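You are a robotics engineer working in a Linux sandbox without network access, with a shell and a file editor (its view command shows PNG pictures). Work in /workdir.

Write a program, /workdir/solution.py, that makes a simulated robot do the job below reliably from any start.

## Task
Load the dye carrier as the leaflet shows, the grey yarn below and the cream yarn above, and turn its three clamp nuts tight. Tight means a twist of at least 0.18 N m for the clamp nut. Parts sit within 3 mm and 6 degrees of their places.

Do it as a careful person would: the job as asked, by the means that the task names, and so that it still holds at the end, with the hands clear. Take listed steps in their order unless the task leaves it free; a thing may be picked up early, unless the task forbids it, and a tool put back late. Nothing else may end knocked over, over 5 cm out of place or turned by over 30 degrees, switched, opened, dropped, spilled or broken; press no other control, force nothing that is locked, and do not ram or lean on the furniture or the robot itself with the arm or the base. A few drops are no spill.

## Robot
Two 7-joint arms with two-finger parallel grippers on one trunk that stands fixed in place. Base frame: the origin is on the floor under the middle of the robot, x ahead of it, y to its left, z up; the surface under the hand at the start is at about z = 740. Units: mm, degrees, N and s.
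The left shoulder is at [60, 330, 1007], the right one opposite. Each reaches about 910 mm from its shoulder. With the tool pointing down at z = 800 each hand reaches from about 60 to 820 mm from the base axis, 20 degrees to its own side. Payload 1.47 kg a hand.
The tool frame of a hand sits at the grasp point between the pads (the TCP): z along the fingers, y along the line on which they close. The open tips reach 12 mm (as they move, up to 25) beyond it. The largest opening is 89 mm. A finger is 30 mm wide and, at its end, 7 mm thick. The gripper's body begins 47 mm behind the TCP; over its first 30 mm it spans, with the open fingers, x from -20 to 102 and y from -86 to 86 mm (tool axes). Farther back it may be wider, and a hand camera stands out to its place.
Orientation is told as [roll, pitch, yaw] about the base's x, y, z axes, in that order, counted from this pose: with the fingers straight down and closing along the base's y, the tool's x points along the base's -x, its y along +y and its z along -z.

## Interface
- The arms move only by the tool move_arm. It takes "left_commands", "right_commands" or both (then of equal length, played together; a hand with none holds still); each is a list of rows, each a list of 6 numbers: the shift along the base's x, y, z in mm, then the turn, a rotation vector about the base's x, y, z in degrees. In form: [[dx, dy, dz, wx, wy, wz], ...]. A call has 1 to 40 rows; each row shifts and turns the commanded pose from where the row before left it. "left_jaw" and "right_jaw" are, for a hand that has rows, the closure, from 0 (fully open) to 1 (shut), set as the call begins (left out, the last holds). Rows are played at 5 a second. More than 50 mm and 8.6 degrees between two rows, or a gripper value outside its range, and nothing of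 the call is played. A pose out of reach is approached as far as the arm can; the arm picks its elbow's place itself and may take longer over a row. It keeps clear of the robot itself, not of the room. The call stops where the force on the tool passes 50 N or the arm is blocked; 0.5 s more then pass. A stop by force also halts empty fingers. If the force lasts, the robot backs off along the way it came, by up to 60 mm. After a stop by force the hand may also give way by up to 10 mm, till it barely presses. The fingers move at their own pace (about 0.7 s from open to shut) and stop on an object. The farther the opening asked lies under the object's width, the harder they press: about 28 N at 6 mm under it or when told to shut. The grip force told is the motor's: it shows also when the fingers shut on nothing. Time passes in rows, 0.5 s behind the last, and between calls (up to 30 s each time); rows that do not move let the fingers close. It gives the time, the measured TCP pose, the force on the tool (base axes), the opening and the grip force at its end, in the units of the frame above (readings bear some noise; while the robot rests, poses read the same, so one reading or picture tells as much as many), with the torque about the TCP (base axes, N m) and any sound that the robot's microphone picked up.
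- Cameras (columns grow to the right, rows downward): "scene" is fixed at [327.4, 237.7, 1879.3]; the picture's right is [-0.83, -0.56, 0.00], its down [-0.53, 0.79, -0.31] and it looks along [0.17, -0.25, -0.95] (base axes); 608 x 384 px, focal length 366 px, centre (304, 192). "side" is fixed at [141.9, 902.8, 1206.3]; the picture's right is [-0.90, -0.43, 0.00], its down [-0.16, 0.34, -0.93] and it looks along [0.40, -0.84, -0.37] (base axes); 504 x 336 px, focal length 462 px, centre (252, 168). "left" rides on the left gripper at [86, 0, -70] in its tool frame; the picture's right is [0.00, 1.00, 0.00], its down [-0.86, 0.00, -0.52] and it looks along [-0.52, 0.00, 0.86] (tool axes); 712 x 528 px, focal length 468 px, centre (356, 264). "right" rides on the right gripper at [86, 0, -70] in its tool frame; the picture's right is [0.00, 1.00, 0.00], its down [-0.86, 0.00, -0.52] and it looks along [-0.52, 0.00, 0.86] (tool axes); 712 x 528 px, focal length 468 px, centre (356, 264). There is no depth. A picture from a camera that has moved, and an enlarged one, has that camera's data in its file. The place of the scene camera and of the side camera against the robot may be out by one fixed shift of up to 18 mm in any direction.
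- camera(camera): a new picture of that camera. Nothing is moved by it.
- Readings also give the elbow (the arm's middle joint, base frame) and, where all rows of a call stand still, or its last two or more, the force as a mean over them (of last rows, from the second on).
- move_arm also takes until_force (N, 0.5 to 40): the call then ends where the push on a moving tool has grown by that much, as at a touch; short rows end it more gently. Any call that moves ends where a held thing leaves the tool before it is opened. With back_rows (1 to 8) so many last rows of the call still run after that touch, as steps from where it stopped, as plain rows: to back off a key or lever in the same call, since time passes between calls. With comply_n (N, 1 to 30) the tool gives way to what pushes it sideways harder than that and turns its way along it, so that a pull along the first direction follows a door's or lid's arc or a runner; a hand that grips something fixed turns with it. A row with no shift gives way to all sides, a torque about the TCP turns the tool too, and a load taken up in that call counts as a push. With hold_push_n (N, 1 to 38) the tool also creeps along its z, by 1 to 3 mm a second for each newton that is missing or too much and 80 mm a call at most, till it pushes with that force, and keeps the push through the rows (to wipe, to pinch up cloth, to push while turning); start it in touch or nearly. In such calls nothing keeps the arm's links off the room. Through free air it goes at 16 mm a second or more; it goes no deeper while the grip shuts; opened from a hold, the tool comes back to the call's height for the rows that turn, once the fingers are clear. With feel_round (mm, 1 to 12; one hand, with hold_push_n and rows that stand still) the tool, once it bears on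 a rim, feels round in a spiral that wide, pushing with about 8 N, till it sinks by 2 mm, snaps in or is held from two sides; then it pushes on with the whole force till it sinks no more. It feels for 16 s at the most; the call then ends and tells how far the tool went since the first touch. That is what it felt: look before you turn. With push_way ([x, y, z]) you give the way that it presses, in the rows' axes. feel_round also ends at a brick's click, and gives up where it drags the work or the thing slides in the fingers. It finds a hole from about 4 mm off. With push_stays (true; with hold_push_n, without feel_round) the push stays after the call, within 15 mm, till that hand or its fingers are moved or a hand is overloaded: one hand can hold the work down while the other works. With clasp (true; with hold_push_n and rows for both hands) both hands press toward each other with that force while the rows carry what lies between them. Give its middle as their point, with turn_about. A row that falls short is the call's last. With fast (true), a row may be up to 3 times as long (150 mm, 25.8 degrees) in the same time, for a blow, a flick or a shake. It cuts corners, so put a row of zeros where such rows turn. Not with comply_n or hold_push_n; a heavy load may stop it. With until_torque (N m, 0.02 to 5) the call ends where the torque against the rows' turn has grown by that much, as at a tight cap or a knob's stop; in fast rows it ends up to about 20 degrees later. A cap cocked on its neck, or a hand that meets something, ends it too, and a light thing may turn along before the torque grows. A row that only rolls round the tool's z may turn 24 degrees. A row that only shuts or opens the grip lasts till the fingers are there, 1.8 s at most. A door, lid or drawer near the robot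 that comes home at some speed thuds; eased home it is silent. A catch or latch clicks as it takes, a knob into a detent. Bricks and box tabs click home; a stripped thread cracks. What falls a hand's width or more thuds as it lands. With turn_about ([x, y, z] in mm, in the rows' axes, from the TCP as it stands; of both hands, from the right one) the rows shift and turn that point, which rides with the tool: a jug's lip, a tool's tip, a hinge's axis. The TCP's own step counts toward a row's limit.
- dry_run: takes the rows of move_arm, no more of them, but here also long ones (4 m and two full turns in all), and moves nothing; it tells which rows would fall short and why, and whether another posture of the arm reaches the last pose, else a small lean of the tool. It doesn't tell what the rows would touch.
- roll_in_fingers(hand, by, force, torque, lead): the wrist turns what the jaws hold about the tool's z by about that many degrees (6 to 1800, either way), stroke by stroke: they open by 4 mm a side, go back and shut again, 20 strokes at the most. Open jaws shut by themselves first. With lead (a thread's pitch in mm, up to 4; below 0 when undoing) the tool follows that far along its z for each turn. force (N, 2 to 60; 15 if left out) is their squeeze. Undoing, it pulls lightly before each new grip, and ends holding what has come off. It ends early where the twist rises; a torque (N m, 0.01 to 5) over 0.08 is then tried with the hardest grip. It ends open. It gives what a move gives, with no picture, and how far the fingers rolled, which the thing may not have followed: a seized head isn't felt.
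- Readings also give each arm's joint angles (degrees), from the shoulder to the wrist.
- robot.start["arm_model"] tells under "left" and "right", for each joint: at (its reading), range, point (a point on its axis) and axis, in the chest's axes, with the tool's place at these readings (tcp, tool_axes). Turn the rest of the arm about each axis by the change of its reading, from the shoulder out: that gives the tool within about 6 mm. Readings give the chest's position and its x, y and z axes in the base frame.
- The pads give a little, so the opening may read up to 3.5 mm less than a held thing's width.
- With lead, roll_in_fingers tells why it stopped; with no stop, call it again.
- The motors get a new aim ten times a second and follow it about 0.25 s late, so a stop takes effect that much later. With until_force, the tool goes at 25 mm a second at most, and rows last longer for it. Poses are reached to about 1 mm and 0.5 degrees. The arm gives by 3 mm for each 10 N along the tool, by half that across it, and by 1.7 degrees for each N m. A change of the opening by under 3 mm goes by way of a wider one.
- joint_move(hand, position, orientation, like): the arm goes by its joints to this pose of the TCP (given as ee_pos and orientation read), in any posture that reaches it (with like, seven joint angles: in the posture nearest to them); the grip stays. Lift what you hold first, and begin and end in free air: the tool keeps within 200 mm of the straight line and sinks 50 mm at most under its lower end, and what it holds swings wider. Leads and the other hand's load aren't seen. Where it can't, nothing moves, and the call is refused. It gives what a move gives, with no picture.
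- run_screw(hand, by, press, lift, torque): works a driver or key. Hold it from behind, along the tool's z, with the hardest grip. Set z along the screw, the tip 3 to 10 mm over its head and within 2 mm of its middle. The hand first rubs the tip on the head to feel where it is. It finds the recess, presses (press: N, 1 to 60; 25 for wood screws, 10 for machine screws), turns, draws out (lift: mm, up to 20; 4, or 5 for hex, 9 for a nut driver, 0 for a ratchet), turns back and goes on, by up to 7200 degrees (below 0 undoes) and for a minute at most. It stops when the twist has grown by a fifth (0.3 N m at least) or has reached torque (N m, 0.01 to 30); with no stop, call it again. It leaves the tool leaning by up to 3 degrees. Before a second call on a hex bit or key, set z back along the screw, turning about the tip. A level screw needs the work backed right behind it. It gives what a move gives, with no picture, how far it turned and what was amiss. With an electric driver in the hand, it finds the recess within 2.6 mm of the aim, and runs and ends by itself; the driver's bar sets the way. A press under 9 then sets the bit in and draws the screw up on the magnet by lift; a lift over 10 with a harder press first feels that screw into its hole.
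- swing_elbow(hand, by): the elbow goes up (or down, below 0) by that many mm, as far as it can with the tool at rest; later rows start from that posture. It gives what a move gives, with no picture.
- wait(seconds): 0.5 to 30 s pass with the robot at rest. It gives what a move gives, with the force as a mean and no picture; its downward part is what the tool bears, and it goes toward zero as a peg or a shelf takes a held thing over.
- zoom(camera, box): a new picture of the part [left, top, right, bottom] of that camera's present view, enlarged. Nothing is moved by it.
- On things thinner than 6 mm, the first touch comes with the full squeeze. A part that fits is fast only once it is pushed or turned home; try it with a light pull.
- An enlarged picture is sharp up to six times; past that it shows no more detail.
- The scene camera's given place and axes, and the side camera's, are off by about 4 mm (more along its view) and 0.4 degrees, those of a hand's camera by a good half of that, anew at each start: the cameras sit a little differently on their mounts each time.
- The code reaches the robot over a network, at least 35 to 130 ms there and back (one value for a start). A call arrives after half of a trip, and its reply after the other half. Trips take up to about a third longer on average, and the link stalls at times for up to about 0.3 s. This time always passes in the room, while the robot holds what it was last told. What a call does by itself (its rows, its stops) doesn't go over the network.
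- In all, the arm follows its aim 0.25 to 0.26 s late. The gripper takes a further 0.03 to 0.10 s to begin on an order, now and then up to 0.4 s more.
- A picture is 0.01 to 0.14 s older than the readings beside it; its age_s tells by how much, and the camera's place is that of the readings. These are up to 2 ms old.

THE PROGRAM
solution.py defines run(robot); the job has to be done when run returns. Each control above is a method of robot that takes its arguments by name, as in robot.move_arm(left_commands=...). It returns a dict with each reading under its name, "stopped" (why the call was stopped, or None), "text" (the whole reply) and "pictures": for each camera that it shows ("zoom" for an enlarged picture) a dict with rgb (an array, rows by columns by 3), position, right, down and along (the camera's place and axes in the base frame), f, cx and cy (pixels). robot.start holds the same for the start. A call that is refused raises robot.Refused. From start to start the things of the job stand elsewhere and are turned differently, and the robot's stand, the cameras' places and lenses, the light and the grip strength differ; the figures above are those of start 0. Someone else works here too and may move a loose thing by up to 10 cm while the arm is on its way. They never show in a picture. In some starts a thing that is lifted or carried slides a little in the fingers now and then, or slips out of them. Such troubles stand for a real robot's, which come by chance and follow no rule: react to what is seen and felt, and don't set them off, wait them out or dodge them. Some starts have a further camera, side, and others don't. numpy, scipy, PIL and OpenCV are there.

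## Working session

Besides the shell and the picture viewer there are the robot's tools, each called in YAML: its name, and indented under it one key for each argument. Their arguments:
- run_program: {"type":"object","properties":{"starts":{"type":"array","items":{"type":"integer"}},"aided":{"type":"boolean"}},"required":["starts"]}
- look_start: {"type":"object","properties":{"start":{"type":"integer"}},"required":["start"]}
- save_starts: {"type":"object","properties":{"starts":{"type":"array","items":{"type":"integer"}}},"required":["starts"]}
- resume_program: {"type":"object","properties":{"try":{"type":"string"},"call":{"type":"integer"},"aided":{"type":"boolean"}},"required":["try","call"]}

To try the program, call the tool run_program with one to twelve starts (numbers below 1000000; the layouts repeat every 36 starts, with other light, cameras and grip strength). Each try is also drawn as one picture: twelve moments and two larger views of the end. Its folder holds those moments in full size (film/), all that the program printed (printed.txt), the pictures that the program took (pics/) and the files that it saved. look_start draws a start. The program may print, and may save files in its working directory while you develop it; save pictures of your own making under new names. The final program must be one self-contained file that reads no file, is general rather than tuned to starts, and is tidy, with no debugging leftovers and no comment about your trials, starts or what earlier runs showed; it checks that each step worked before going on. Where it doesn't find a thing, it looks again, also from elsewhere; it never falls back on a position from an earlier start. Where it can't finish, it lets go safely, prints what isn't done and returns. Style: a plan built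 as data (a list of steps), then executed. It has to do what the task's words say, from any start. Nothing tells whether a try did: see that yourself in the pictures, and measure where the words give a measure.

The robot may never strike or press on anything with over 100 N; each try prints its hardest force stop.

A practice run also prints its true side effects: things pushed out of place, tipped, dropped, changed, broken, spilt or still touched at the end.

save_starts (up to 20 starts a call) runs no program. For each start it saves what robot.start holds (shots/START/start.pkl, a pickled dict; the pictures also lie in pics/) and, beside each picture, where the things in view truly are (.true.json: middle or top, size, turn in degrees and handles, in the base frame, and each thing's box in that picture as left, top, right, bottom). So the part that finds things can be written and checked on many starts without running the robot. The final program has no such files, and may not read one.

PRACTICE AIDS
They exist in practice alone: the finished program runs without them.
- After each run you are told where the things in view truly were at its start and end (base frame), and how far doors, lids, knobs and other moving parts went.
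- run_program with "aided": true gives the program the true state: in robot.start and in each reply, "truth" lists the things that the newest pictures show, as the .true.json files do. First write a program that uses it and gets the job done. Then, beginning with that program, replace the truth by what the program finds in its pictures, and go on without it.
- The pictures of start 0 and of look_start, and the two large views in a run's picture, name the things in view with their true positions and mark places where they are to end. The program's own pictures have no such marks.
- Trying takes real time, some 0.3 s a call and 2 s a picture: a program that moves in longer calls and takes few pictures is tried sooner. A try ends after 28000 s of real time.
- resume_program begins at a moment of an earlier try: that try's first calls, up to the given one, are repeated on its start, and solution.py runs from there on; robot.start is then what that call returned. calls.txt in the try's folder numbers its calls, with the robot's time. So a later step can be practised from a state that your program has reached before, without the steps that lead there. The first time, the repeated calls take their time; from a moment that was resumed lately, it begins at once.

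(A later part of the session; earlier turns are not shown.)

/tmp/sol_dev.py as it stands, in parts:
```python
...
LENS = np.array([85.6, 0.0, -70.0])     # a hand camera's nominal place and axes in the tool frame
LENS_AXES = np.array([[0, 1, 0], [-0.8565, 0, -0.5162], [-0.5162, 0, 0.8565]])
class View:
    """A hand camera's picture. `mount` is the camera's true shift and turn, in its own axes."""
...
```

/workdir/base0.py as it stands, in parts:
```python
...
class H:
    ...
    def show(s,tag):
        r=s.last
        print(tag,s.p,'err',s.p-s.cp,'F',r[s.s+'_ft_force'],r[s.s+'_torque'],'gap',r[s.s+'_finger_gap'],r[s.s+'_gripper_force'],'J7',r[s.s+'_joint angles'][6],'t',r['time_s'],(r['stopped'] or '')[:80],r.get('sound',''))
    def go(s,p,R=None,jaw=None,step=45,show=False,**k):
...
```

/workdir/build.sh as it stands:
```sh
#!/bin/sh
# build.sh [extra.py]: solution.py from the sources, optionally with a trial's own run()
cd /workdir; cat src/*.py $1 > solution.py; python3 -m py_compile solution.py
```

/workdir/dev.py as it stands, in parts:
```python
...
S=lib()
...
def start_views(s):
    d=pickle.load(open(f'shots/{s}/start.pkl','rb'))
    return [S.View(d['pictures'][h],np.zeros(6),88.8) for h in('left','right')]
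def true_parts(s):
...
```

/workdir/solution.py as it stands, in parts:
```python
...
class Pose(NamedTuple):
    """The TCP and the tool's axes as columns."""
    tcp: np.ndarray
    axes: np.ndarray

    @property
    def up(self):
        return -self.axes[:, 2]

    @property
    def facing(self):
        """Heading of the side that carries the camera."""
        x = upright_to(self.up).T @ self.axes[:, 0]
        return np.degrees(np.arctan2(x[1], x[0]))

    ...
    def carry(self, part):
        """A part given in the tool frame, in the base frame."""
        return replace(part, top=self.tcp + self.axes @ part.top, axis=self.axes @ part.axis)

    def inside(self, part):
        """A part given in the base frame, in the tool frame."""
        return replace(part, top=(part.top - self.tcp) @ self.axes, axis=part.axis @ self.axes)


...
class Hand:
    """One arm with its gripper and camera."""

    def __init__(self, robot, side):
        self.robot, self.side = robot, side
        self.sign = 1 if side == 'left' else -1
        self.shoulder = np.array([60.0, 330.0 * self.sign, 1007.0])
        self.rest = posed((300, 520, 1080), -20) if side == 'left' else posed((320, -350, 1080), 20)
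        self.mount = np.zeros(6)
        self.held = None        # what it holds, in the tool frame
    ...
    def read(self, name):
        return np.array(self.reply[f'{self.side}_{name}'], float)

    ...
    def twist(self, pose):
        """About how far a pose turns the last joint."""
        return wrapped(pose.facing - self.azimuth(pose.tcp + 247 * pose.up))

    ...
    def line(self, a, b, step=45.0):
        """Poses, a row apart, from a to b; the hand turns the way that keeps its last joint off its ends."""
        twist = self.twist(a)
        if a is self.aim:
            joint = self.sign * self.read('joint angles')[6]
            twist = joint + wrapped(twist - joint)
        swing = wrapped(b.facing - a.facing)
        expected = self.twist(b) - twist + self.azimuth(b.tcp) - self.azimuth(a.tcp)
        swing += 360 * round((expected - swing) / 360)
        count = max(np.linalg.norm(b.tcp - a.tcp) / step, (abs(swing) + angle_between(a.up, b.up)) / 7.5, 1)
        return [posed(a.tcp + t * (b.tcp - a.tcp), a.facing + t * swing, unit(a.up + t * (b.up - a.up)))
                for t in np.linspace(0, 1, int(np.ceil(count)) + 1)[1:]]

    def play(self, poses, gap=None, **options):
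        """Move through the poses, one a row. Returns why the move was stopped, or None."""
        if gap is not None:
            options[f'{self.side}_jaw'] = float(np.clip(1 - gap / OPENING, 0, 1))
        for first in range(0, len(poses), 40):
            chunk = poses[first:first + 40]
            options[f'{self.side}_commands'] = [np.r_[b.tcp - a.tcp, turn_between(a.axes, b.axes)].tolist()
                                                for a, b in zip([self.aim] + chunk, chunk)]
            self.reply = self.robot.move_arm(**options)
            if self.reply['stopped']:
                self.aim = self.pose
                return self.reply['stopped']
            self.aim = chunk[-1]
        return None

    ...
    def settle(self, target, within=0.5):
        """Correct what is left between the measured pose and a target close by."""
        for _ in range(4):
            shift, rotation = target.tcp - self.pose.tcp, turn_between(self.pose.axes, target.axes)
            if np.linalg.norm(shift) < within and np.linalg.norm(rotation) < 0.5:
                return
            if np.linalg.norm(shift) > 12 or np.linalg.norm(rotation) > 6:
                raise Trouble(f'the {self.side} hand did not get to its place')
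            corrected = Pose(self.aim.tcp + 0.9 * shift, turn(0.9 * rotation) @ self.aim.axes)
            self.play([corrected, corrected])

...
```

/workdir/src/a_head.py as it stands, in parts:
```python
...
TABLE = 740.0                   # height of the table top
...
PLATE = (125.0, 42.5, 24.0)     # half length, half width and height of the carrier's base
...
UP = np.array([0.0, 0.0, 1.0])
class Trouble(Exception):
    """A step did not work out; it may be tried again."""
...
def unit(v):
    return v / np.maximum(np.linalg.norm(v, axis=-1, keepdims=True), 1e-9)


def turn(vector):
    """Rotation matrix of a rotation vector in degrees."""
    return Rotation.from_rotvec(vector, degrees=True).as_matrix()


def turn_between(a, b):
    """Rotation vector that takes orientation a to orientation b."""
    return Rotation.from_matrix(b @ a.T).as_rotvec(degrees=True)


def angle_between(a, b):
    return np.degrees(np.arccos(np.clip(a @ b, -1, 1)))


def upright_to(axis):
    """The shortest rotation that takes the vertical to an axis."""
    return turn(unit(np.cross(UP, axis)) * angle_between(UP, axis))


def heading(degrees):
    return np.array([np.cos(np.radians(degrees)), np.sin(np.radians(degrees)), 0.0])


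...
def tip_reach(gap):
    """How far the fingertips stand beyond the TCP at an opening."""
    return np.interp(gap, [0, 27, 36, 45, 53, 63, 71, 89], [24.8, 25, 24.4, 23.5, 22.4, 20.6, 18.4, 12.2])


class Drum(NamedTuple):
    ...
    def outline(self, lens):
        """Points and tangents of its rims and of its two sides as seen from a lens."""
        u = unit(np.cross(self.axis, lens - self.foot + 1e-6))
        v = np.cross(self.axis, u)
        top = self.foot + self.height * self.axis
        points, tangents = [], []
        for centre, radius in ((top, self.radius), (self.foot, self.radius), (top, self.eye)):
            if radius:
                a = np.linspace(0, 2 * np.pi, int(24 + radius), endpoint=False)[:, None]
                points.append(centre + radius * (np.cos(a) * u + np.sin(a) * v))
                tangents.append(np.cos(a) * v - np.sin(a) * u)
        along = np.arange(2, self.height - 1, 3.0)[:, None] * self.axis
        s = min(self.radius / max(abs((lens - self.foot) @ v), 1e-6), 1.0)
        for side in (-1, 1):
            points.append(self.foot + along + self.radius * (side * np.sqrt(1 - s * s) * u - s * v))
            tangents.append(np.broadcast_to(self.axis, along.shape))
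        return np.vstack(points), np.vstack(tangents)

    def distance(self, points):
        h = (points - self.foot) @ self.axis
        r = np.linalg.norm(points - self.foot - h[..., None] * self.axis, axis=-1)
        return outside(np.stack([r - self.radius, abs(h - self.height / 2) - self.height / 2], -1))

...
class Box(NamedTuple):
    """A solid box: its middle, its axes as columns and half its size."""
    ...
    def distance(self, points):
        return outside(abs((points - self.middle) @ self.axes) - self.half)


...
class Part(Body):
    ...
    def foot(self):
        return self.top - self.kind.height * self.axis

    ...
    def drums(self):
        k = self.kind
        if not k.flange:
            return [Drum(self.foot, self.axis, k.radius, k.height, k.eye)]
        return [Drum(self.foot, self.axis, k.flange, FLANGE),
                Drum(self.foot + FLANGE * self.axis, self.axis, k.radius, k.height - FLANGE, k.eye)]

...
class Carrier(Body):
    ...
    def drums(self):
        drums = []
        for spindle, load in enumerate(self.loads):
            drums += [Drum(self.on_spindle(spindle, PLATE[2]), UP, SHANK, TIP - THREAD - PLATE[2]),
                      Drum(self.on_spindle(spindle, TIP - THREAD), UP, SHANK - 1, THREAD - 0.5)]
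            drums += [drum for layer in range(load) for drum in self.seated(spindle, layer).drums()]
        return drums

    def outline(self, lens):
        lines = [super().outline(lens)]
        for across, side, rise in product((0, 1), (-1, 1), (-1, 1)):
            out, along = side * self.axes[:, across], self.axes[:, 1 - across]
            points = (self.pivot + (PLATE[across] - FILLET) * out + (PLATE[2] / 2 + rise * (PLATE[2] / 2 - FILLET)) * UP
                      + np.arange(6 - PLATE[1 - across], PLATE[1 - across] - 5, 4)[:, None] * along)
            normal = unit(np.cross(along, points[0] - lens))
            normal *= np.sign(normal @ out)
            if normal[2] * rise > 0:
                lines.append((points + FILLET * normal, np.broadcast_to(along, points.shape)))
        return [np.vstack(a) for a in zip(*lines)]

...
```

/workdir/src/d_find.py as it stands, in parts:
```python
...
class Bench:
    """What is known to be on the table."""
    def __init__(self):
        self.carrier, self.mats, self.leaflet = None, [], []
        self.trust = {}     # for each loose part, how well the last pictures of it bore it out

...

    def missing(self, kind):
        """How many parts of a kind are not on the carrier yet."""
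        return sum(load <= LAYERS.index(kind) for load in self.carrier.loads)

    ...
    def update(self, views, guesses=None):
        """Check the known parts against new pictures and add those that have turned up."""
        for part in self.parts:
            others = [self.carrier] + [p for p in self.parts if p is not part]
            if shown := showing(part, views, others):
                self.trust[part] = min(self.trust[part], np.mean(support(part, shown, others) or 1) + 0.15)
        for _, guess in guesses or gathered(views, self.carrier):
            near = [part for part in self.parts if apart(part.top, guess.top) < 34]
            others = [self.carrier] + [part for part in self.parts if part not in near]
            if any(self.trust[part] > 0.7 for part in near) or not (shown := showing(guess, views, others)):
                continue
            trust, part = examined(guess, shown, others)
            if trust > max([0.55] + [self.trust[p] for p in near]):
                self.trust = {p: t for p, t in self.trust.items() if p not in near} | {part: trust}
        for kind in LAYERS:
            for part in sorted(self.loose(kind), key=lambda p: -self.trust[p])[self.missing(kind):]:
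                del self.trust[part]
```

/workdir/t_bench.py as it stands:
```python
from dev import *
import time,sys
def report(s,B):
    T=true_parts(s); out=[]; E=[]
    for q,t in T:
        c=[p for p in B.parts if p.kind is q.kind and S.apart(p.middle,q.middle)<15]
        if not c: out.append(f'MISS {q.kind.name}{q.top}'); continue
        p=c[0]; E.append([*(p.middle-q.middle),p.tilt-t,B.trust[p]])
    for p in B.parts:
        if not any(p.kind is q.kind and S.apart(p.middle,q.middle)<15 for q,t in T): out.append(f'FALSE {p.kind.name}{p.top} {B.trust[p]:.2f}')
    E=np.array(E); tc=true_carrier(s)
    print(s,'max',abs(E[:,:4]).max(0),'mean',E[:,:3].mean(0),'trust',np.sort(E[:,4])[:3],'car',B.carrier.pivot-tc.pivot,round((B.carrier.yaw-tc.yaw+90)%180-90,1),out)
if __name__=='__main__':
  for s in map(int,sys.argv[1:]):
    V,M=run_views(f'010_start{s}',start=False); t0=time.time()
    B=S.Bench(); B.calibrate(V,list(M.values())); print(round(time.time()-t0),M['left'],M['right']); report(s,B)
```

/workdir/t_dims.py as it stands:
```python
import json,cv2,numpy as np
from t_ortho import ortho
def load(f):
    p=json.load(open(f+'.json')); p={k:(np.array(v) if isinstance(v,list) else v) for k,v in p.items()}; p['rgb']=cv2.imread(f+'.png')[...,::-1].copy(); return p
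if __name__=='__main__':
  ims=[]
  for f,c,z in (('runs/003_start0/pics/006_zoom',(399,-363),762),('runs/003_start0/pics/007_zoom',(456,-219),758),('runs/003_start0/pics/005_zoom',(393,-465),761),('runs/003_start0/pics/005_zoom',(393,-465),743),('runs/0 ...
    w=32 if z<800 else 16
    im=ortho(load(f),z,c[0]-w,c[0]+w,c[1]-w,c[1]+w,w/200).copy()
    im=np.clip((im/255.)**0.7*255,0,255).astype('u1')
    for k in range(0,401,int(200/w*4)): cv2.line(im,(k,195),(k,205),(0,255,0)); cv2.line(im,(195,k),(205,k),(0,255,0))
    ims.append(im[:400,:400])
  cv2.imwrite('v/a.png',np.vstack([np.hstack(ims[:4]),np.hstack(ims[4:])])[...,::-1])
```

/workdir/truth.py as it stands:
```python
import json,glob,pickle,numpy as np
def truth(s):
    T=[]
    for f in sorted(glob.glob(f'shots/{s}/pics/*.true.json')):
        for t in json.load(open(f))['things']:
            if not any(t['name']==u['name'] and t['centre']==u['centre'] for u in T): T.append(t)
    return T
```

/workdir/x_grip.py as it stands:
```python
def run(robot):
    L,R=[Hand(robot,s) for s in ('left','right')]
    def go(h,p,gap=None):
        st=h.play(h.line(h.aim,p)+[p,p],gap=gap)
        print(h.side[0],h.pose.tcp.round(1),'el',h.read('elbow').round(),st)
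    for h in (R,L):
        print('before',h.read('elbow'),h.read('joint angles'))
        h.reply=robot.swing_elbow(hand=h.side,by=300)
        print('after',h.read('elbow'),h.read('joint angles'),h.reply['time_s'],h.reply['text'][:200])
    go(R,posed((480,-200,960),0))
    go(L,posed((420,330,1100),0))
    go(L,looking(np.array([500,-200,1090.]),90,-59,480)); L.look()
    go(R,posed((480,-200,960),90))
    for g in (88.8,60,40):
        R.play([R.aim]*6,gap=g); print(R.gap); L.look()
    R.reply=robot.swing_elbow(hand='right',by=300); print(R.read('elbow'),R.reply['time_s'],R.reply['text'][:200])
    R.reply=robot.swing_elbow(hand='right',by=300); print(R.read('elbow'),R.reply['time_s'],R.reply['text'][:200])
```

View /workdir/v/a.png

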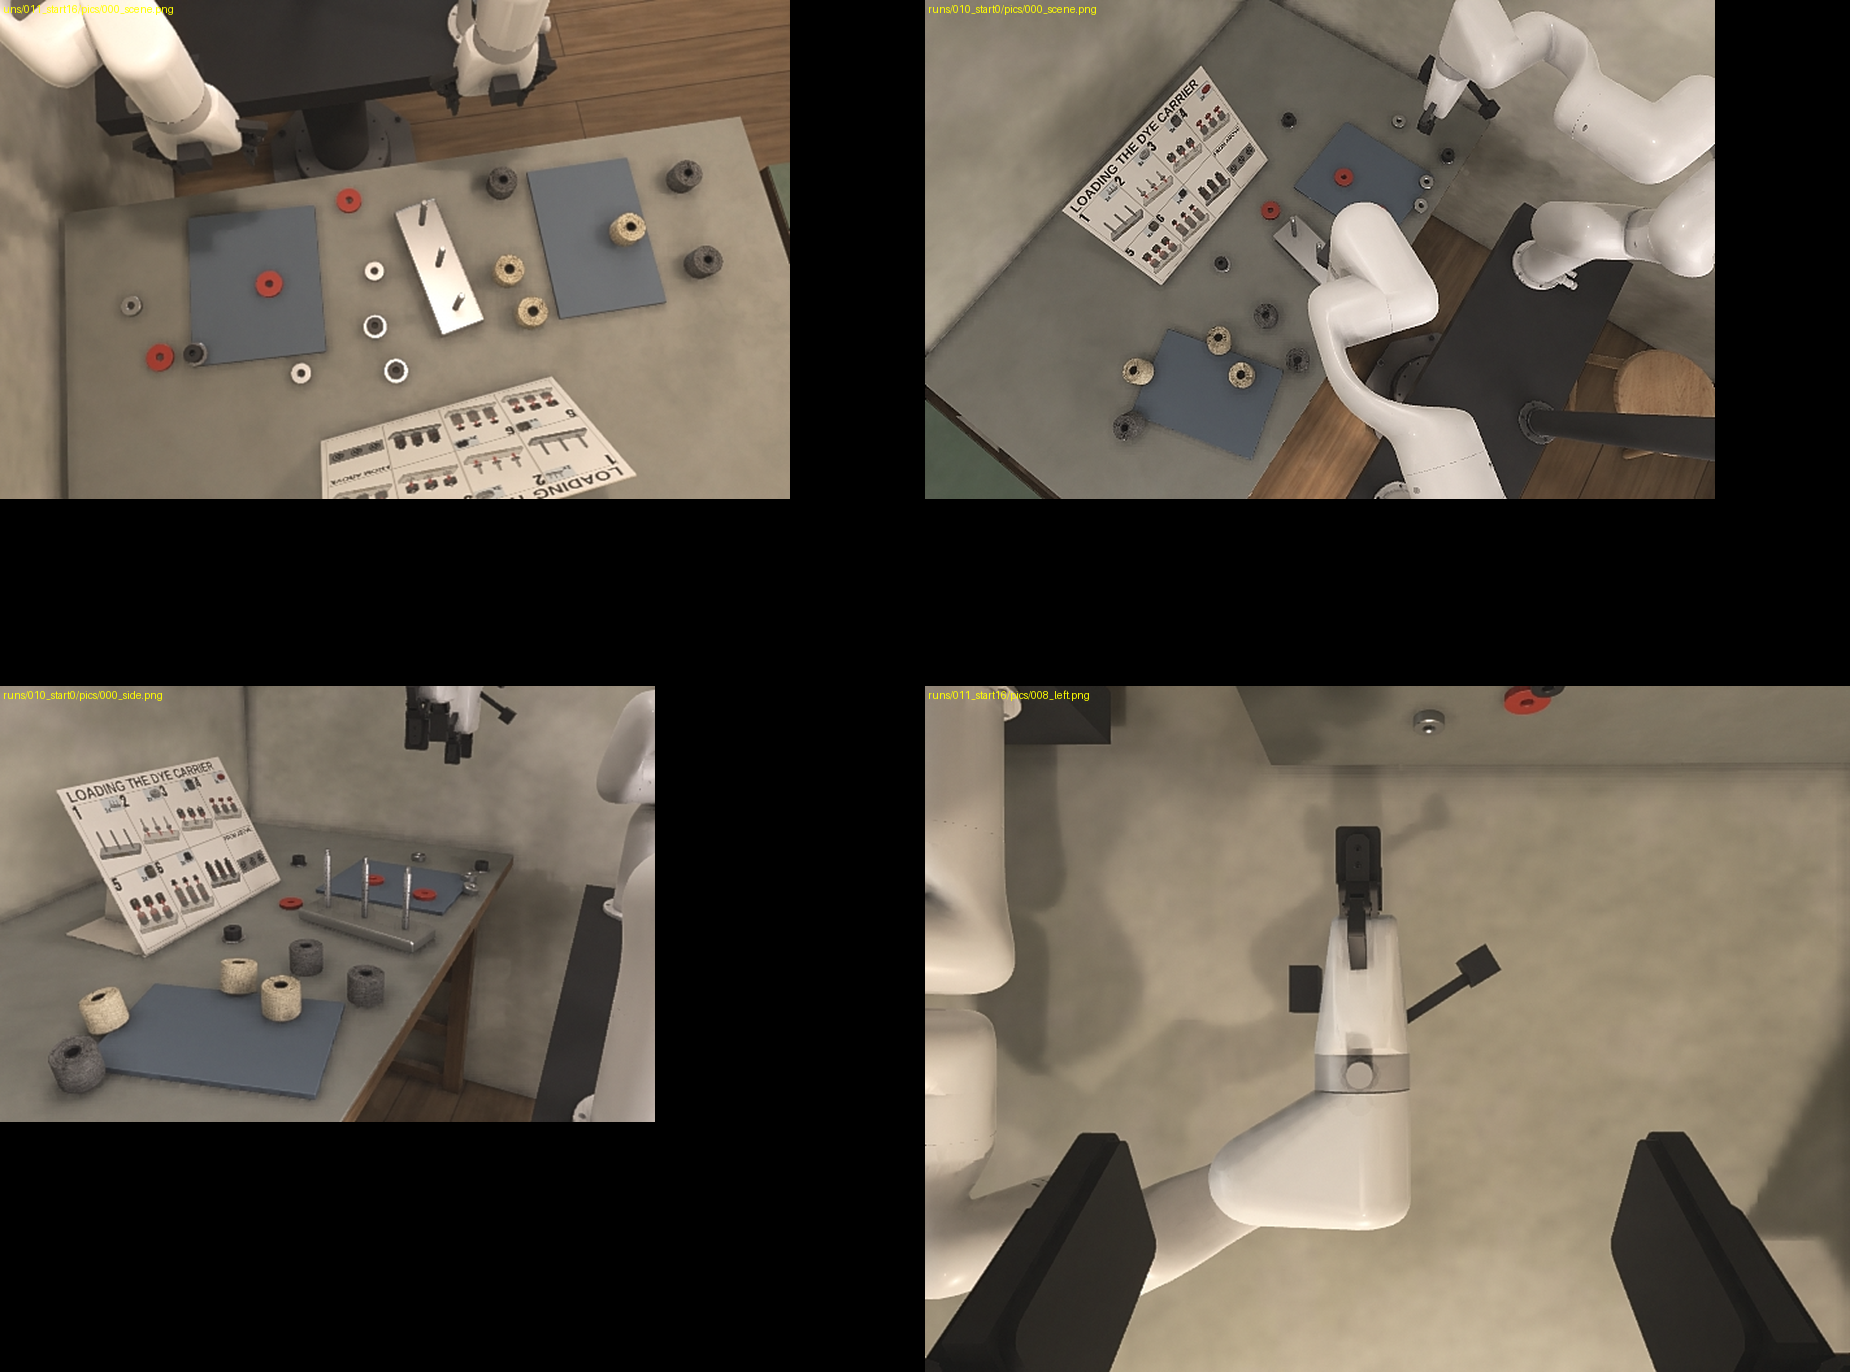

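```bash
cd /workdir && python3 - <<'E'
s=open('src/d_find.py').read()
s=s.replace('''    def missing(self, kind):''','''    def solids(self, without=None):
        """All that stands on the table, and the wall that may run along its right end."""
        things = [part for part in self.trust if part is not without]
        solids = self.leaflet + [Box(np.array([0, self.wall - 500, 0]), np.eye(3), np.array([3000, 500, 3000]))]
        if self.carrier:
            things.append(self.carrier)
            solids.append(Box(self.carrier.pivot, self.carrier.axes, np.array(PLATE)))
        return solids + [drum for thing in things for drum in thing.drums()]

    def above_floor(self, points):
        """Distance from the table top and the mats."""
        return np.min([points[..., 2] - TABLE] + [mat.distance(points) for mat in self.mats], axis=0)

    def missing(self, kind):''')
s=s.replace('''        self.trust = {}     # for each''','''        self.wall = -530.0  # the arms stay on this side of it; only things seen beyond it move it out
        self.trust = {}     # for each''')
s=s.replace('''                del self.trust[part]
''','''                del self.trust[part]
        self.wall = min([self.wall] + [part.top[1] - 95 for part in self.parts if self.trust[part] > 0.65])
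''')
open('src/d_find.py','w').write(s)
E
cat > src/e_hand.py <<'E'


# ---------------------------------------------------------------- one arm

OPENING = 88.8          # of the open gripper
STRETCH = (250, 641)    # least and most distance of the wrist from the shoulder
TWIST = 150.0           # most that the last joint is turned either way
ALOFT = TABLE + 172     # the hand and its load travel above this


class Pose(NamedTuple):
    """The TCP and the tool's axes as columns."""
    tcp: np.ndarray
    axes: np.ndarray

    @property
    def up(self):
        return -self.axes[:, 2]

    @property
    def facing(self):
        """Heading of the side that carries the camera."""
        x = upright_to(self.up).T @ self.axes[:, 0]
        return np.degrees(np.arctan2(x[1], x[0]))

    def shifted(self, shift):
        return Pose(self.tcp + shift, self.axes)

    def turned(self, rotation, about):
        r = turn(rotation)
        return Pose(about + r @ (self.tcp - about), r @ self.axes)

    def carry(self, part):
        """A part given in the tool frame, in the base frame."""
        return replace(part, top=self.tcp + self.axes @ part.top, axis=self.axes @ part.axis)

    def inside(self, part):
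        """A part given in the base frame, in the tool frame."""
        return replace(part, top=(part.top - self.tcp) @ self.axes, axis=part.axis @ self.axes)


def posed(tcp, facing, up=UP):
    x = upright_to(up) @ heading(facing)
    return Pose(np.array(tcp, float), np.column_stack([x, cross(x, up), -up]))


def looking(target, facing, lean, distance):
    """The pose whose camera has a target in the middle of its picture; `lean` raises the camera's side."""
    axes = posed(target, facing, turn(lean * heading(facing - 90)) @ UP).axes
    return Pose(target - axes @ (LENS + distance * LENS_AXES[2]), axes)


def holding(held, part, facing):
    """The pose that brings a part in the fingers to the place of `part`."""
    y = unit(cross(held.axis, [1, 0, 0]))
    axes = upright_to(part.axis) @ turn([0, 0, facing]) @ np.array([cross(y, held.axis), y, held.axis])
    return Pose(part.top - axes @ held.top, axes)


def gripper_balls(gap):
    """The gripper as balls (x, y, z, radius) in the tool frame."""
    half, tip = gap / 2, tip_reach(gap)
    side = [(x, half + 3.5, tip - back, 3.5) for x in (-11.5, -4, 4, 11.5) for back in (3.5, 12, 24, 36)]
    side += [(0, half + 7, tip - 17, 7), (0, half + 7, tip - 30, 7), (-5, half + 9, tip - 46, 11), (5, half + 9, tip - 46, 11),
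             (0, half + 27, tip - 60, 11), (0, half + 39, tip - 75, 11), (0, 14, -68, 22), (0, 29, -68, 24),
             (0, 21, -105, 34), (0, 12, -145, 44), (-42, 12, -99, 24)]
    middle = [(0, 0, -68, 22), (93, 0, -78, 23), (60, 0, -108, 10), (0, 0, -200, 46), (0, 0, -250, 50)]
    return np.vstack([side, np.multiply(side, [1, -1, 1, 1]), middle])


def wrapped(degrees):
    return (degrees + 180) % 360 - 180


class Hand:
    """One arm with its gripper and camera."""

    def __init__(self, robot, side, bench):
        self.robot, self.side, self.bench = robot, side, bench
        self.sign = 1 if side == 'left' else -1
        self.shoulder = np.array([60.0, 330.0 * self.sign, 1007.0])
        self.rest = posed((440, 500 if side == 'left' else -370, 1060), -20 * self.sign)
        self.other_arm = Box(np.array([270, -620 if side == 'left' else 750, 1280]), np.eye(3), np.array([290, 340, 250]))
        self.mount = np.zeros(6)
        self.held = None        # what it holds, in the tool frame
        self.reply = robot.start
        self.aim = self.pose    # the commanded pose

    def read(self, name):
        return np.array(self.reply[f'{self.side}_{name}'], float)

    @property
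    def pose(self):
        orientation = Rotation.from_euler('xyz', self.read('orientation'), degrees=True).as_matrix()
        return Pose(self.read('ee_pos'), orientation * [-1, 1, -1])

    @property
    def gap(self):
        return float(self.read('finger_gap'))

    # where it can go

    def azimuth(self, point):
        return np.degrees(np.arctan2(point[1] - self.shoulder[1], point[0] - self.shoulder[0]))

    def wrist(self, pose):
        joint = pose.tcp + 247 * pose.up
        out = joint - self.shoulder
        return joint - 76 * unit(out - (out @ pose.up) * pose.up)

    def stretch(self, pose):
        return np.linalg.norm(self.wrist(pose) - self.shoulder)

    def twist(self, pose):
        """About how far a pose turns the last joint."""
        return wrapped(pose.facing - self.azimuth(pose.tcp + 247 * pose.up))

    def reaches(self, pose):
        return STRETCH[0] < self.stretch(pose) < STRETCH[1] and abs(self.twist(pose)) < TWIST

    def balls(self, poses, gap):
        """Centres and radii of balls that cover the gripper and the wrist at each pose."""
        local = gripper_balls(gap)
        centres = np.array([pose.tcp + local[:, :3] @ pose.axes.T for pose in poses])
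        wrists = np.array([self.wrist(pose) for pose in poses])[:, None]
        forearms = wrists + 65 * self.sign * unit(np.cross(UP, wrists - self.shoulder))
        return np.hstack([centres, wrists, forearms]), np.r_[local[:, 3], 55, 50]

    def clearance(self, poses, gap, without=None):
        """For each pose, the least room between the arm and the things on the table."""
        centres, radii = self.balls(poses, gap)
        middle = centres.mean((0, 1))
        reach = np.linalg.norm(centres - middle, axis=-1).max() + 90
        near = [solid for solid in self.bench.solids(without) if solid.distance(middle) < reach] + [self.other_arm]
        return np.min([(solid.distance(centres) - radii).min(1) for solid in near], axis=0)

    def floor_room(self, poses, gap):
        centres, radii = self.balls(poses, gap)
        return (self.bench.above_floor(centres) - radii).min(1)

    def drawn_in(self, pose, by=0.0):
        """A pose brought level toward the shoulder, by at least so much and till it is within reach."""
        inward = -heading(self.azimuth(pose.tcp))
        pose = pose.shifted(by * inward)
        return pose.shifted(1.1 * max(self.stretch(pose) - STRETCH[1] + 2, 0) * inward)

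    def aloft(self, pose, higher=0.0, nearer=0.0):
        """A pose raised till fingers and load are over the spindles."""
        lowest = pose.tcp[2] - 29
        if self.held:
            part = pose.carry(self.held)
            lowest = min(lowest, part.foot[2] - part.kind.radius * np.sin(np.radians(part.tilt)))
        return self.drawn_in(pose.shifted((max(ALOFT - lowest, 0) + higher) * UP), nearer)

    def line(self, a, b, step=45.0):
        """Poses, a row apart, from a to b; the hand turns the way that keeps its last joint off its ends."""
        twist = self.twist(a)
        joint = self.sign * self.read('joint angles')[6]
        if abs(twist) > TWIST and abs(joint) > 100:
            twist = joint + wrapped(twist - joint)
        swing = wrapped(b.facing - a.facing)
        expected = self.twist(b) - twist + self.azimuth(b.tcp) - self.azimuth(a.tcp)
        swing += 360 * round((expected - swing) / 360)
        count = max(np.linalg.norm(b.tcp - a.tcp) / step, (abs(swing) + angle_between(a.up, b.up)) / 7.5, 1)
        return [posed(a.tcp + t * (b.tcp - a.tcp), a.facing + t * swing, unit(a.up + t * (b.up - a.up)))
                for t in np.linspace(0, 1, int(np.ceil(count)) + 1)[1:]]

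    def route(self, goal):
        """Poses that go up, across with room to spare, and down to a goal."""
        options = []
        for higher, nearer in product((0, 50, 110), (0, 50, 110)):
            a, b = self.aloft(self.aim), self.aloft(goal)
            a2, b2 = self.aloft(self.aim, higher, nearer), self.aloft(goal, higher, nearer)
            across = [self.aloft(pose) for pose in self.line(a, a2, 40) + self.line(a2, b2, 40) + self.line(b2, b, 40)]
            room = self.clearance([a] + across, max(self.gap, 70))
            path = self.line(self.aim, a, 25) + [a] + across + [b] + self.line(b, goal, 25) + [goal]
            options.append((room.min() - min(room[0] - 1, room[-1] - 1, 15), path))
            if options[-1][0] > 0:
                break
        shortfall, path = max(options, key=lambda option: option[0])
        if shortfall < -12:
            raise Trouble(f'the {self.side} hand has no free way')
        return path

    # what it does

    def play(self, poses, gap=None, **options):
        """Move through the poses, one a row. Returns why the move was stopped, or None."""
        if gap is not None:
            options[f'{self.side}_jaw'] = float(np.clip(1 - gap / OPENING, 0, 1))
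        for first in range(0, len(poses), 40):
            chunk = poses[first:first + 40]
            options[f'{self.side}_commands'] = [np.r_[b.tcp - a.tcp, turn_between(a.axes, b.axes)].tolist()
                                                for a, b in zip([self.aim] + chunk, chunk)]
            self.reply = self.robot.move_arm(**options)
            if self.reply['stopped']:
                self.aim = self.pose
                return self.reply['stopped']
            self.aim = chunk[-1]
        return None

    def move(self, poses, gap=None, **options):
        """Move through free air."""
        if stopped := self.play(poses, gap, **options):
            raise Trouble(f'the {self.side} hand was stopped: {stopped}')

    def travel(self, goal, gap=None):
        """Go to a pose by way of the free air over the table."""
        self.raise_elbow()
        self.move(self.route(goal), gap)
        if np.linalg.norm(self.pose.tcp - goal.tcp) > 12:
            self.aim = self.pose
            raise Trouble(f'the {self.side} hand did not get to its place')

    def raise_elbow(self):
        """Bring the elbow back over the arm when it has wandered to the side."""
        elbow = self.read('elbow') - self.shoulder
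        aside = self.sign * elbow @ heading(self.azimuth(self.wrist(self.aim)) + 90)
        if not -90 < aside < 35:
            self.move(self.line(self.aim, self.aloft(self.aim), 25))
            j = self.read('joint angles')
            upright = [wrapped(j[0] + j[2]), j[1], 0, j[3], 0, j[5], j[6]]
            try:
                self.reply = self.robot.joint_move(hand=self.side, position=self.read('ee_pos').tolist(),
                                                   orientation=self.read('orientation').tolist(), like=upright)
            except self.robot.Refused:
                self.reply = self.robot.swing_elbow(hand=self.side, by=300)
            self.aim = self.pose

    def feel_to(self, goal, force):
        """Go straight to a pose close by; True if something is met on the way."""
        return bool(self.play(self.line(self.aim, goal, 5), until_force=force))

    def grip(self, gap):
        self.play([self.aim], gap)

    def settle(self, target, within=0.5):
        """Correct what is left between the measured pose and a target close by."""
        for _ in range(4):
            shift, rotation = target.tcp - self.pose.tcp, turn_between(self.pose.axes, target.axes)
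            if np.linalg.norm(shift) < within and np.linalg.norm(rotation) < 0.5:
                return
            if np.linalg.norm(shift) > 12 or np.linalg.norm(rotation) > 6:
                raise Trouble(f'the {self.side} hand did not get to its place')
            self.move([Pose(self.aim.tcp + 0.9 * shift, turn(0.9 * rotation) @ self.aim.axes)] * 2)

    def look(self):
        picture = self.robot.camera(camera=self.side)['pictures'][self.side]
        return View(picture, self.mount, self.gap, self.pose.carry(self.held) if self.held else None)
E
python3 - <<'E'
s=open('/workdir/src/a_head.py').read()
s=s.replace('''def turn(vector):
    """Rotation matrix of a rotation vector in degrees."""
    return Rotation.from_rotvec(vector, degrees=True).as_matrix()
''','''def cross(a, b):
    return np.array([a[1] * b[2] - a[2] * b[1], a[2] * b[0] - a[0] * b[2], a[0] * b[1] - a[1] * b[0]])


def turn(vector):
    """Rotation matrix of a rotation vector in degrees."""
    return cv2.Rodrigues(np.radians(vector, dtype=float))[0]
''')
s=s.replace("unit(np.cross(UP, axis))","unit(cross(UP, axis))").replace("u = unit(np.cross(self.axis, lens","u = unit(cross(self.axis, lens").replace("v = np.cross(self.axis, u)","v = cross(self.axis, u)").replace("unit(np.cross(along, points[0] - lens))","unit(cross(along, points[0] - lens))")
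open('/workdir/src/a_head.py','w').write(s)
E
cat > x_survey.py <<'E'

SURVEY = (((470, 420), 0, 15, 420), ((760, 420), 0, 25, 400), ((760, 100), -30, 25, 400), ((450, 70), -100, 15, 400),
          ((480, 520), -90, 0, 420), ((680, 480), -125, 0, 420), ((600, 230), 95, 0, 400))
def run(robot):
    import pickle
    bench=Bench()
    hands=[Hand(robot,s,bench) for s in ('left','right')]
    log=open('log.txt','w')
    def go(h,p):
        e0=h.read('elbow'); t0=h.reply['time_s']; h.raise_elbow(); e1=h.read('elbow'); t1=h.reply['time_s']; d=np.linalg.norm(h.pose.tcp-h.aim.tcp)
        try: h.travel(p)
        except Trouble as e: print(e); print(e,file=log)
        print(h.side[0],p.tcp.round(),round(h.stretch(p)),'tw',round(h.twist(p)),'J',h.read('joint angles').round(),'el',e0.round(),e1.round(),round(t1-t0,1),h.read('elbow').round(),'err',np.linalg.norm(h.pose.tcp-p.tcp).round(1),file=log)
    go(hands[1],hands[1].rest)
    V=[]
    for h in hands:
        for (x,y),facing,lean,d in SURVEY:
            go(h,looking(np.array([x,y*h.sign+40,TABLE]),facing*h.sign,lean,d)); V.append(h.look())
        go(h,h.rest)
    log.close()
E
./build.sh x_survey.py && python3 - <<'E'
from dev import *
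exec(open('x_survey.py').read().split('def run')[0])
d=pickle.load(open('shots/16/start.pkl','rb'))
for side in('left','right'):
    h=S.Hand(types.SimpleNamespace(start=d),side,S.Bench())
    for p in [h.rest]+[S.looking(np.array([x,y*h.sign+40,740.]),f*h.sign,l,dd) for (x,y),f,l,dd in SURVEY]+[h.rest]:
        r=h.route(p); print(side[0],p.tcp.round(),round(h.stretch(p)),round(h.twist(p)),h.clearance([p],88).round(),h.clearance(r,88).min().round(),len(r)); h.aim=p
E
```

```text
l [ 440.  500. 1060.] 454 -44 [691.] 423.0 29
l [ 522.  460. 1054.] 436 -18 [646.] 646.0 12
l [ 754.  460. 1038.] 580 -12 [667.] 646.0 13
l [ 755.  143. 1038.] 594 -17 [376.] 376.0 15
l [ 442.   64. 1035.] 449 -73 [253.] 253.0 20
l [ 480.  429. 1030.] 446 -103 [593.] 253.0 17
l [ 605.  413. 1030.] 546 -134 [593.] 589.0 12
l [ 589.  390. 1013.] 522 88 [604.] 575.0 37
l [ 440.  500. 1060.] 454 -44 [691.] 604.0 23
r [ 440. -370. 1060.] 429 26 [53.] 53.0 29
r [ 522. -380. 1054.] 422 7 [44.] 44.0 12
r [ 754. -380. 1038.] 569 5 [41.] 41.0 13
r [ 755.  -63. 1038.] 615 10 [423.] 41.0 15
r [ 442.   16. 1035.] 483 64 [303.] 303.0 20
r [ 480. -349. 1030.] 437 93 [70.] 70.0 17
r [ 605. -333. 1030.] 541 125 [83.] 70.0 12
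r [ 589. -310. 1013.] 519 -97 [102.] 83.0 37
r [ 440. -370. 1060.] 429 26 [53.] 53.0 23
```

run_program:
  starts: [16,15]

```text
start 16: the program ran to its end; ended at 89 s after 35 calls; force stops 0; side effects: none; picture: runs/012_start16/film.png
truly, at the start (base frame, mm): dye carrier middle [561.0, 158.0, 809.0], turned 11.0 degrees; grey yarn package middle [461.0, 650.0, 761.0], turned -35.0 degrees; grey yarn package middle [629.0, 639.0, 761.0], turned -107.0 degrees; grey yarn package middle [421.0, 305.0, 761.0], turned 138.0 degrees; cream yarn package middle [592.0, 282.0, 761.0], turned -13.0 degrees; cream yarn package middle [673.0, 307.0, 761.0], turned -172.0 degrees; cream yarn package middle [550.0, 513.0, 770.0], turned -31.0 degrees; steel seat middle [715.0, -113.0, 746.0], turned 9.0 degrees; red spacer middle [547.0, -152.0, 753.0], turned 23.0 degrees; steel seat middle [552.0, 41.0, 746.0], turned -54.0 degrees; red spacer middle [405.0, 13.0, 744.0], turned 48.0 degrees; steel seat middle [548.0, -406.0, 746.0], turned 59.0 degrees; red spacer middle [649.0, -360.0, 744.0], turned -5.0 degrees; clamp nut middle [652.0, 28.0, 750.0], turned 152.0 degrees; clamp nut middle [736.0, 53.0, 750.0], turned -85.0 degrees; clamp nut middle [654.0, -296.0, 759.0], turned 93.0 degrees
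truly, at the end (base frame, mm): dye carrier middle [561.0, 158.0, 809.0], turned 11.0 degrees; grey yarn package middle [461.0, 650.0, 761.0], turned -35.0 degrees; grey yarn package middle [629.0, 639.0, 761.0], turned -107.0 degrees; grey yarn package middle [421.0, 305.0, 761.0], turned 138.0 degrees; cream yarn package middle [592.0, 282.0, 761.0], turned -13.0 degrees; cream yarn package middle [673.0, 307.0, 761.0], turned -172.0 degrees; cream yarn package middle [550.0, 513.0, 770.0], turned -31.0 degrees; steel seat middle [715.0, -113.0, 746.0], turned 9.0 degrees; red spacer middle [547.0, -152.0, 753.0], turned 23.0 degrees; steel seat middle [552.0, 41.0, 746.0], turned -54.0 degrees; red spacer middle [405.0, 13.0, 744.0], turned 48.0 degrees; steel seat middle [548.0, -406.0, 746.0], turned 59.0 degrees; red spacer middle [649.0, -360.0, 744.0], turned -5.0 degrees; clamp nut middle [652.0, 28.0, 750.0], turned 152.0 degrees; clamp nut middle [736.0, 53.0, 750.0], turned -85.0 degrees; clamp nut middle [654.0, -296.0, 759.0], turned 93.0 degrees

start 15: the program ran to its end; ended at 87 s after 33 calls; force stops 0; side effects: none; picture: runs/012_start15/film.png
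truly, at the start (base frame, mm): dye carrier middle [553.0, 57.0, 809.0], turned -85.0 degrees; grey yarn package middle [674.0, 338.0, 770.0], turned 73.0 degrees; grey yarn package middle [691.0, 167.0, 761.0], turned 113.0 degrees; grey yarn package middle [443.0, 213.0, 761.0], turned -91.0 degrees; cream yarn package middle [752.0, 336.0, 761.0], turned -92.0 degrees; cream yarn package middle [373.0, 358.0, 765.0], turned 156.0 degrees; cream yarn package middle [401.0, 573.0, 761.0], turned -78.0 degrees; steel seat middle [670.0, 37.0, 746.0], turned 132.0 degrees; red spacer middle [383.0, -349.0, 750.0], turned 147.0 degrees; steel seat middle [385.0, -162.0, 753.0], turned -55.0 degrees; red spacer middle [510.0, -189.0, 753.0], turned -75.0 degrees; steel seat middle [434.0, 38.0, 746.0], turned -91.0 degrees; red spacer middle [525.0, -379.0, 750.0], turned 94.0 degrees; clamp nut middle [763.0, 54.0, 750.0], turned -66.0 degrees; clamp nut middle [833.0, -154.0, 750.0], turned -35.0 degrees; clamp nut middle [657.0, -375.0, 756.0], turned 95.0 degrees
truly, at the end (base frame, mm): dye carrier middle [553.0, 57.0, 809.0], turned -85.0 degrees; grey yarn package middle [674.0, 338.0, 770.0], turned 73.0 degrees; grey yarn package middle [691.0, 167.0, 761.0], turned 113.0 degrees; grey yarn package middle [443.0, 213.0, 761.0], turned -91.0 degrees; cream yarn package middle [752.0, 336.0, 761.0], turned -92.0 degrees; cream yarn package middle [373.0, 358.0, 765.0], turned 156.0 degrees; cream yarn package middle [401.0, 573.0, 761.0], turned -78.0 degrees; steel seat middle [670.0, 37.0, 746.0], turned 132.0 degrees; red spacer middle [383.0, -349.0, 750.0], turned 147.0 degrees; steel seat middle [385.0, -162.0, 753.0], turned -55.0 degrees; red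 spacer middle [510.0, -189.0, 753.0], turned -75.0 degrees; steel seat middle [434.0, 38.0, 746.0], turned -91.0 degrees; red spacer middle [525.0, -379.0, 750.0], turned 94.0 degrees; clamp nut middle [763.0, 54.0, 750.0], turned -66.0 degrees; clamp nut middle [833.0, -154.0, 750.0], turned -35.0 degrees; clamp nut middle [657.0, -375.0, 756.0], turned 95.0 degrees
```

```bash
cd /workdir && tail -9 runs/012_start16/log.txt | sed 's/  */ /g;s/\. / /g'; grep -c joint_move runs/012_start1[56]/calls.txt; awk '{print $NF}' runs/012_start15/log.txt | tr '\n' ' '; sed -i "s/run_views(f'010_start{s}'/run_views(f'{os.environ.get(\"R\",\"010\")}_start{s}'/" t_bench.py; export OMP_NUM_THREADS=1 R=012; python3 t_bench.py 15 & python3 t_bench.py 16; wait
```

```text
l [ 440 500 1060.] 454 tw -44 J [ -2 -13 -20 114 -4 78 -40.] el [ 168 334 1285.] [ 168 334 1285.] 0.0 [ 42 350 1304.] err 2.6
r [ 522 -380 1054.] 422 tw 7 J [ -1 -14 -5 122 0 58 -6.] el [ 15 -336 1300.] [ 15 -336 1300.] 0.0 [ 40 -335 1303.] err 2.3
r [ 754 -380 1038.] 569 tw 5 J [-1 26 -4 80 5 50 -7.] el [ 40 -335 1303.] [ 40 -335 1303.] 0.0 [ 231 -339 1251.] err 3.0
r [ 755 -63 1038.] 615 tw 10 J [16 39 6 59 -0 58 -9.] el [ 231 -339 1251.] [ 231 -339 1251.] 0.0 [ 275 -259 1200.] err 2.4
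r [ 442 16 1035.] 483 tw 64 J [ 14 1 23 107 14 66 -68.] el [ 275 -259 1200.] [ 275 -259 1200.] 0.0 [ 111 -296 1299.] err 1.3
r [ 480 -349 1030.] 437 tw 93 J [ -4 -11 2 118 0 73 -92.] el [ 111 -296 1299.] [ 111 -296 1299.] 0.0 [ 55 -327 1305.] err 1.5
r [ 605 -333 1030.] 541 tw 125 J [ -2 13 3 90 -1 76 -124.] el [ 55 -327 1305.] [ 55 -327 1305.] 0.0 [ 178 -333 1281.] err 2.0
r [ 589 -310 1013.] 519 tw -97 J [ 14 10 -13 97 3 73 95.] el [ 178 -333 1281.] [ 178 -333 1281.] 0.0 [ 162 -319 1286.] err 0.6
r [ 440 -370 1060.] 429 tw 26 J [ 14 -20 -17 120 -6 79 -21.] el [ 162 -319 1286.] [ 162 -319 1286.] 0.0 [ 14 -356 1302.] err 1.8
runs/012_start15/calls.txt:1
runs/012_start16/calls.txt:2
1.4 1.5 1.1 2.2 1.6 2.3 1.7 3.1 1.1 0.9 2.4 1.1 1.1 0.6 1.1 1.6 1.3 29 [ 1.15  2.23 -0.24  0.2  -0.16  0.2 ] [ 0.26 -2.16  0.77  0.11  0.21 -0.22]
16 max [0.86 1.05 1.72 8.6 ] mean [-0.26  0.24  0.54] trust [0.74 0.78 0.78] car [-0.23  0.42 -0.24] 0.4 []
30 [-1.08  0.59  1.98 -0.15  0.17 -0.2 ] [ 1.13  1.9  -1.84  0.09 -0.18  0.04]
15 max [1.38 1.19 1.76 2.  ] mean [0.63 0.09 0.86] trust [0.67 0.76 0.78] car [ 0.83 -0.26 -0.58] -0.3 []
```

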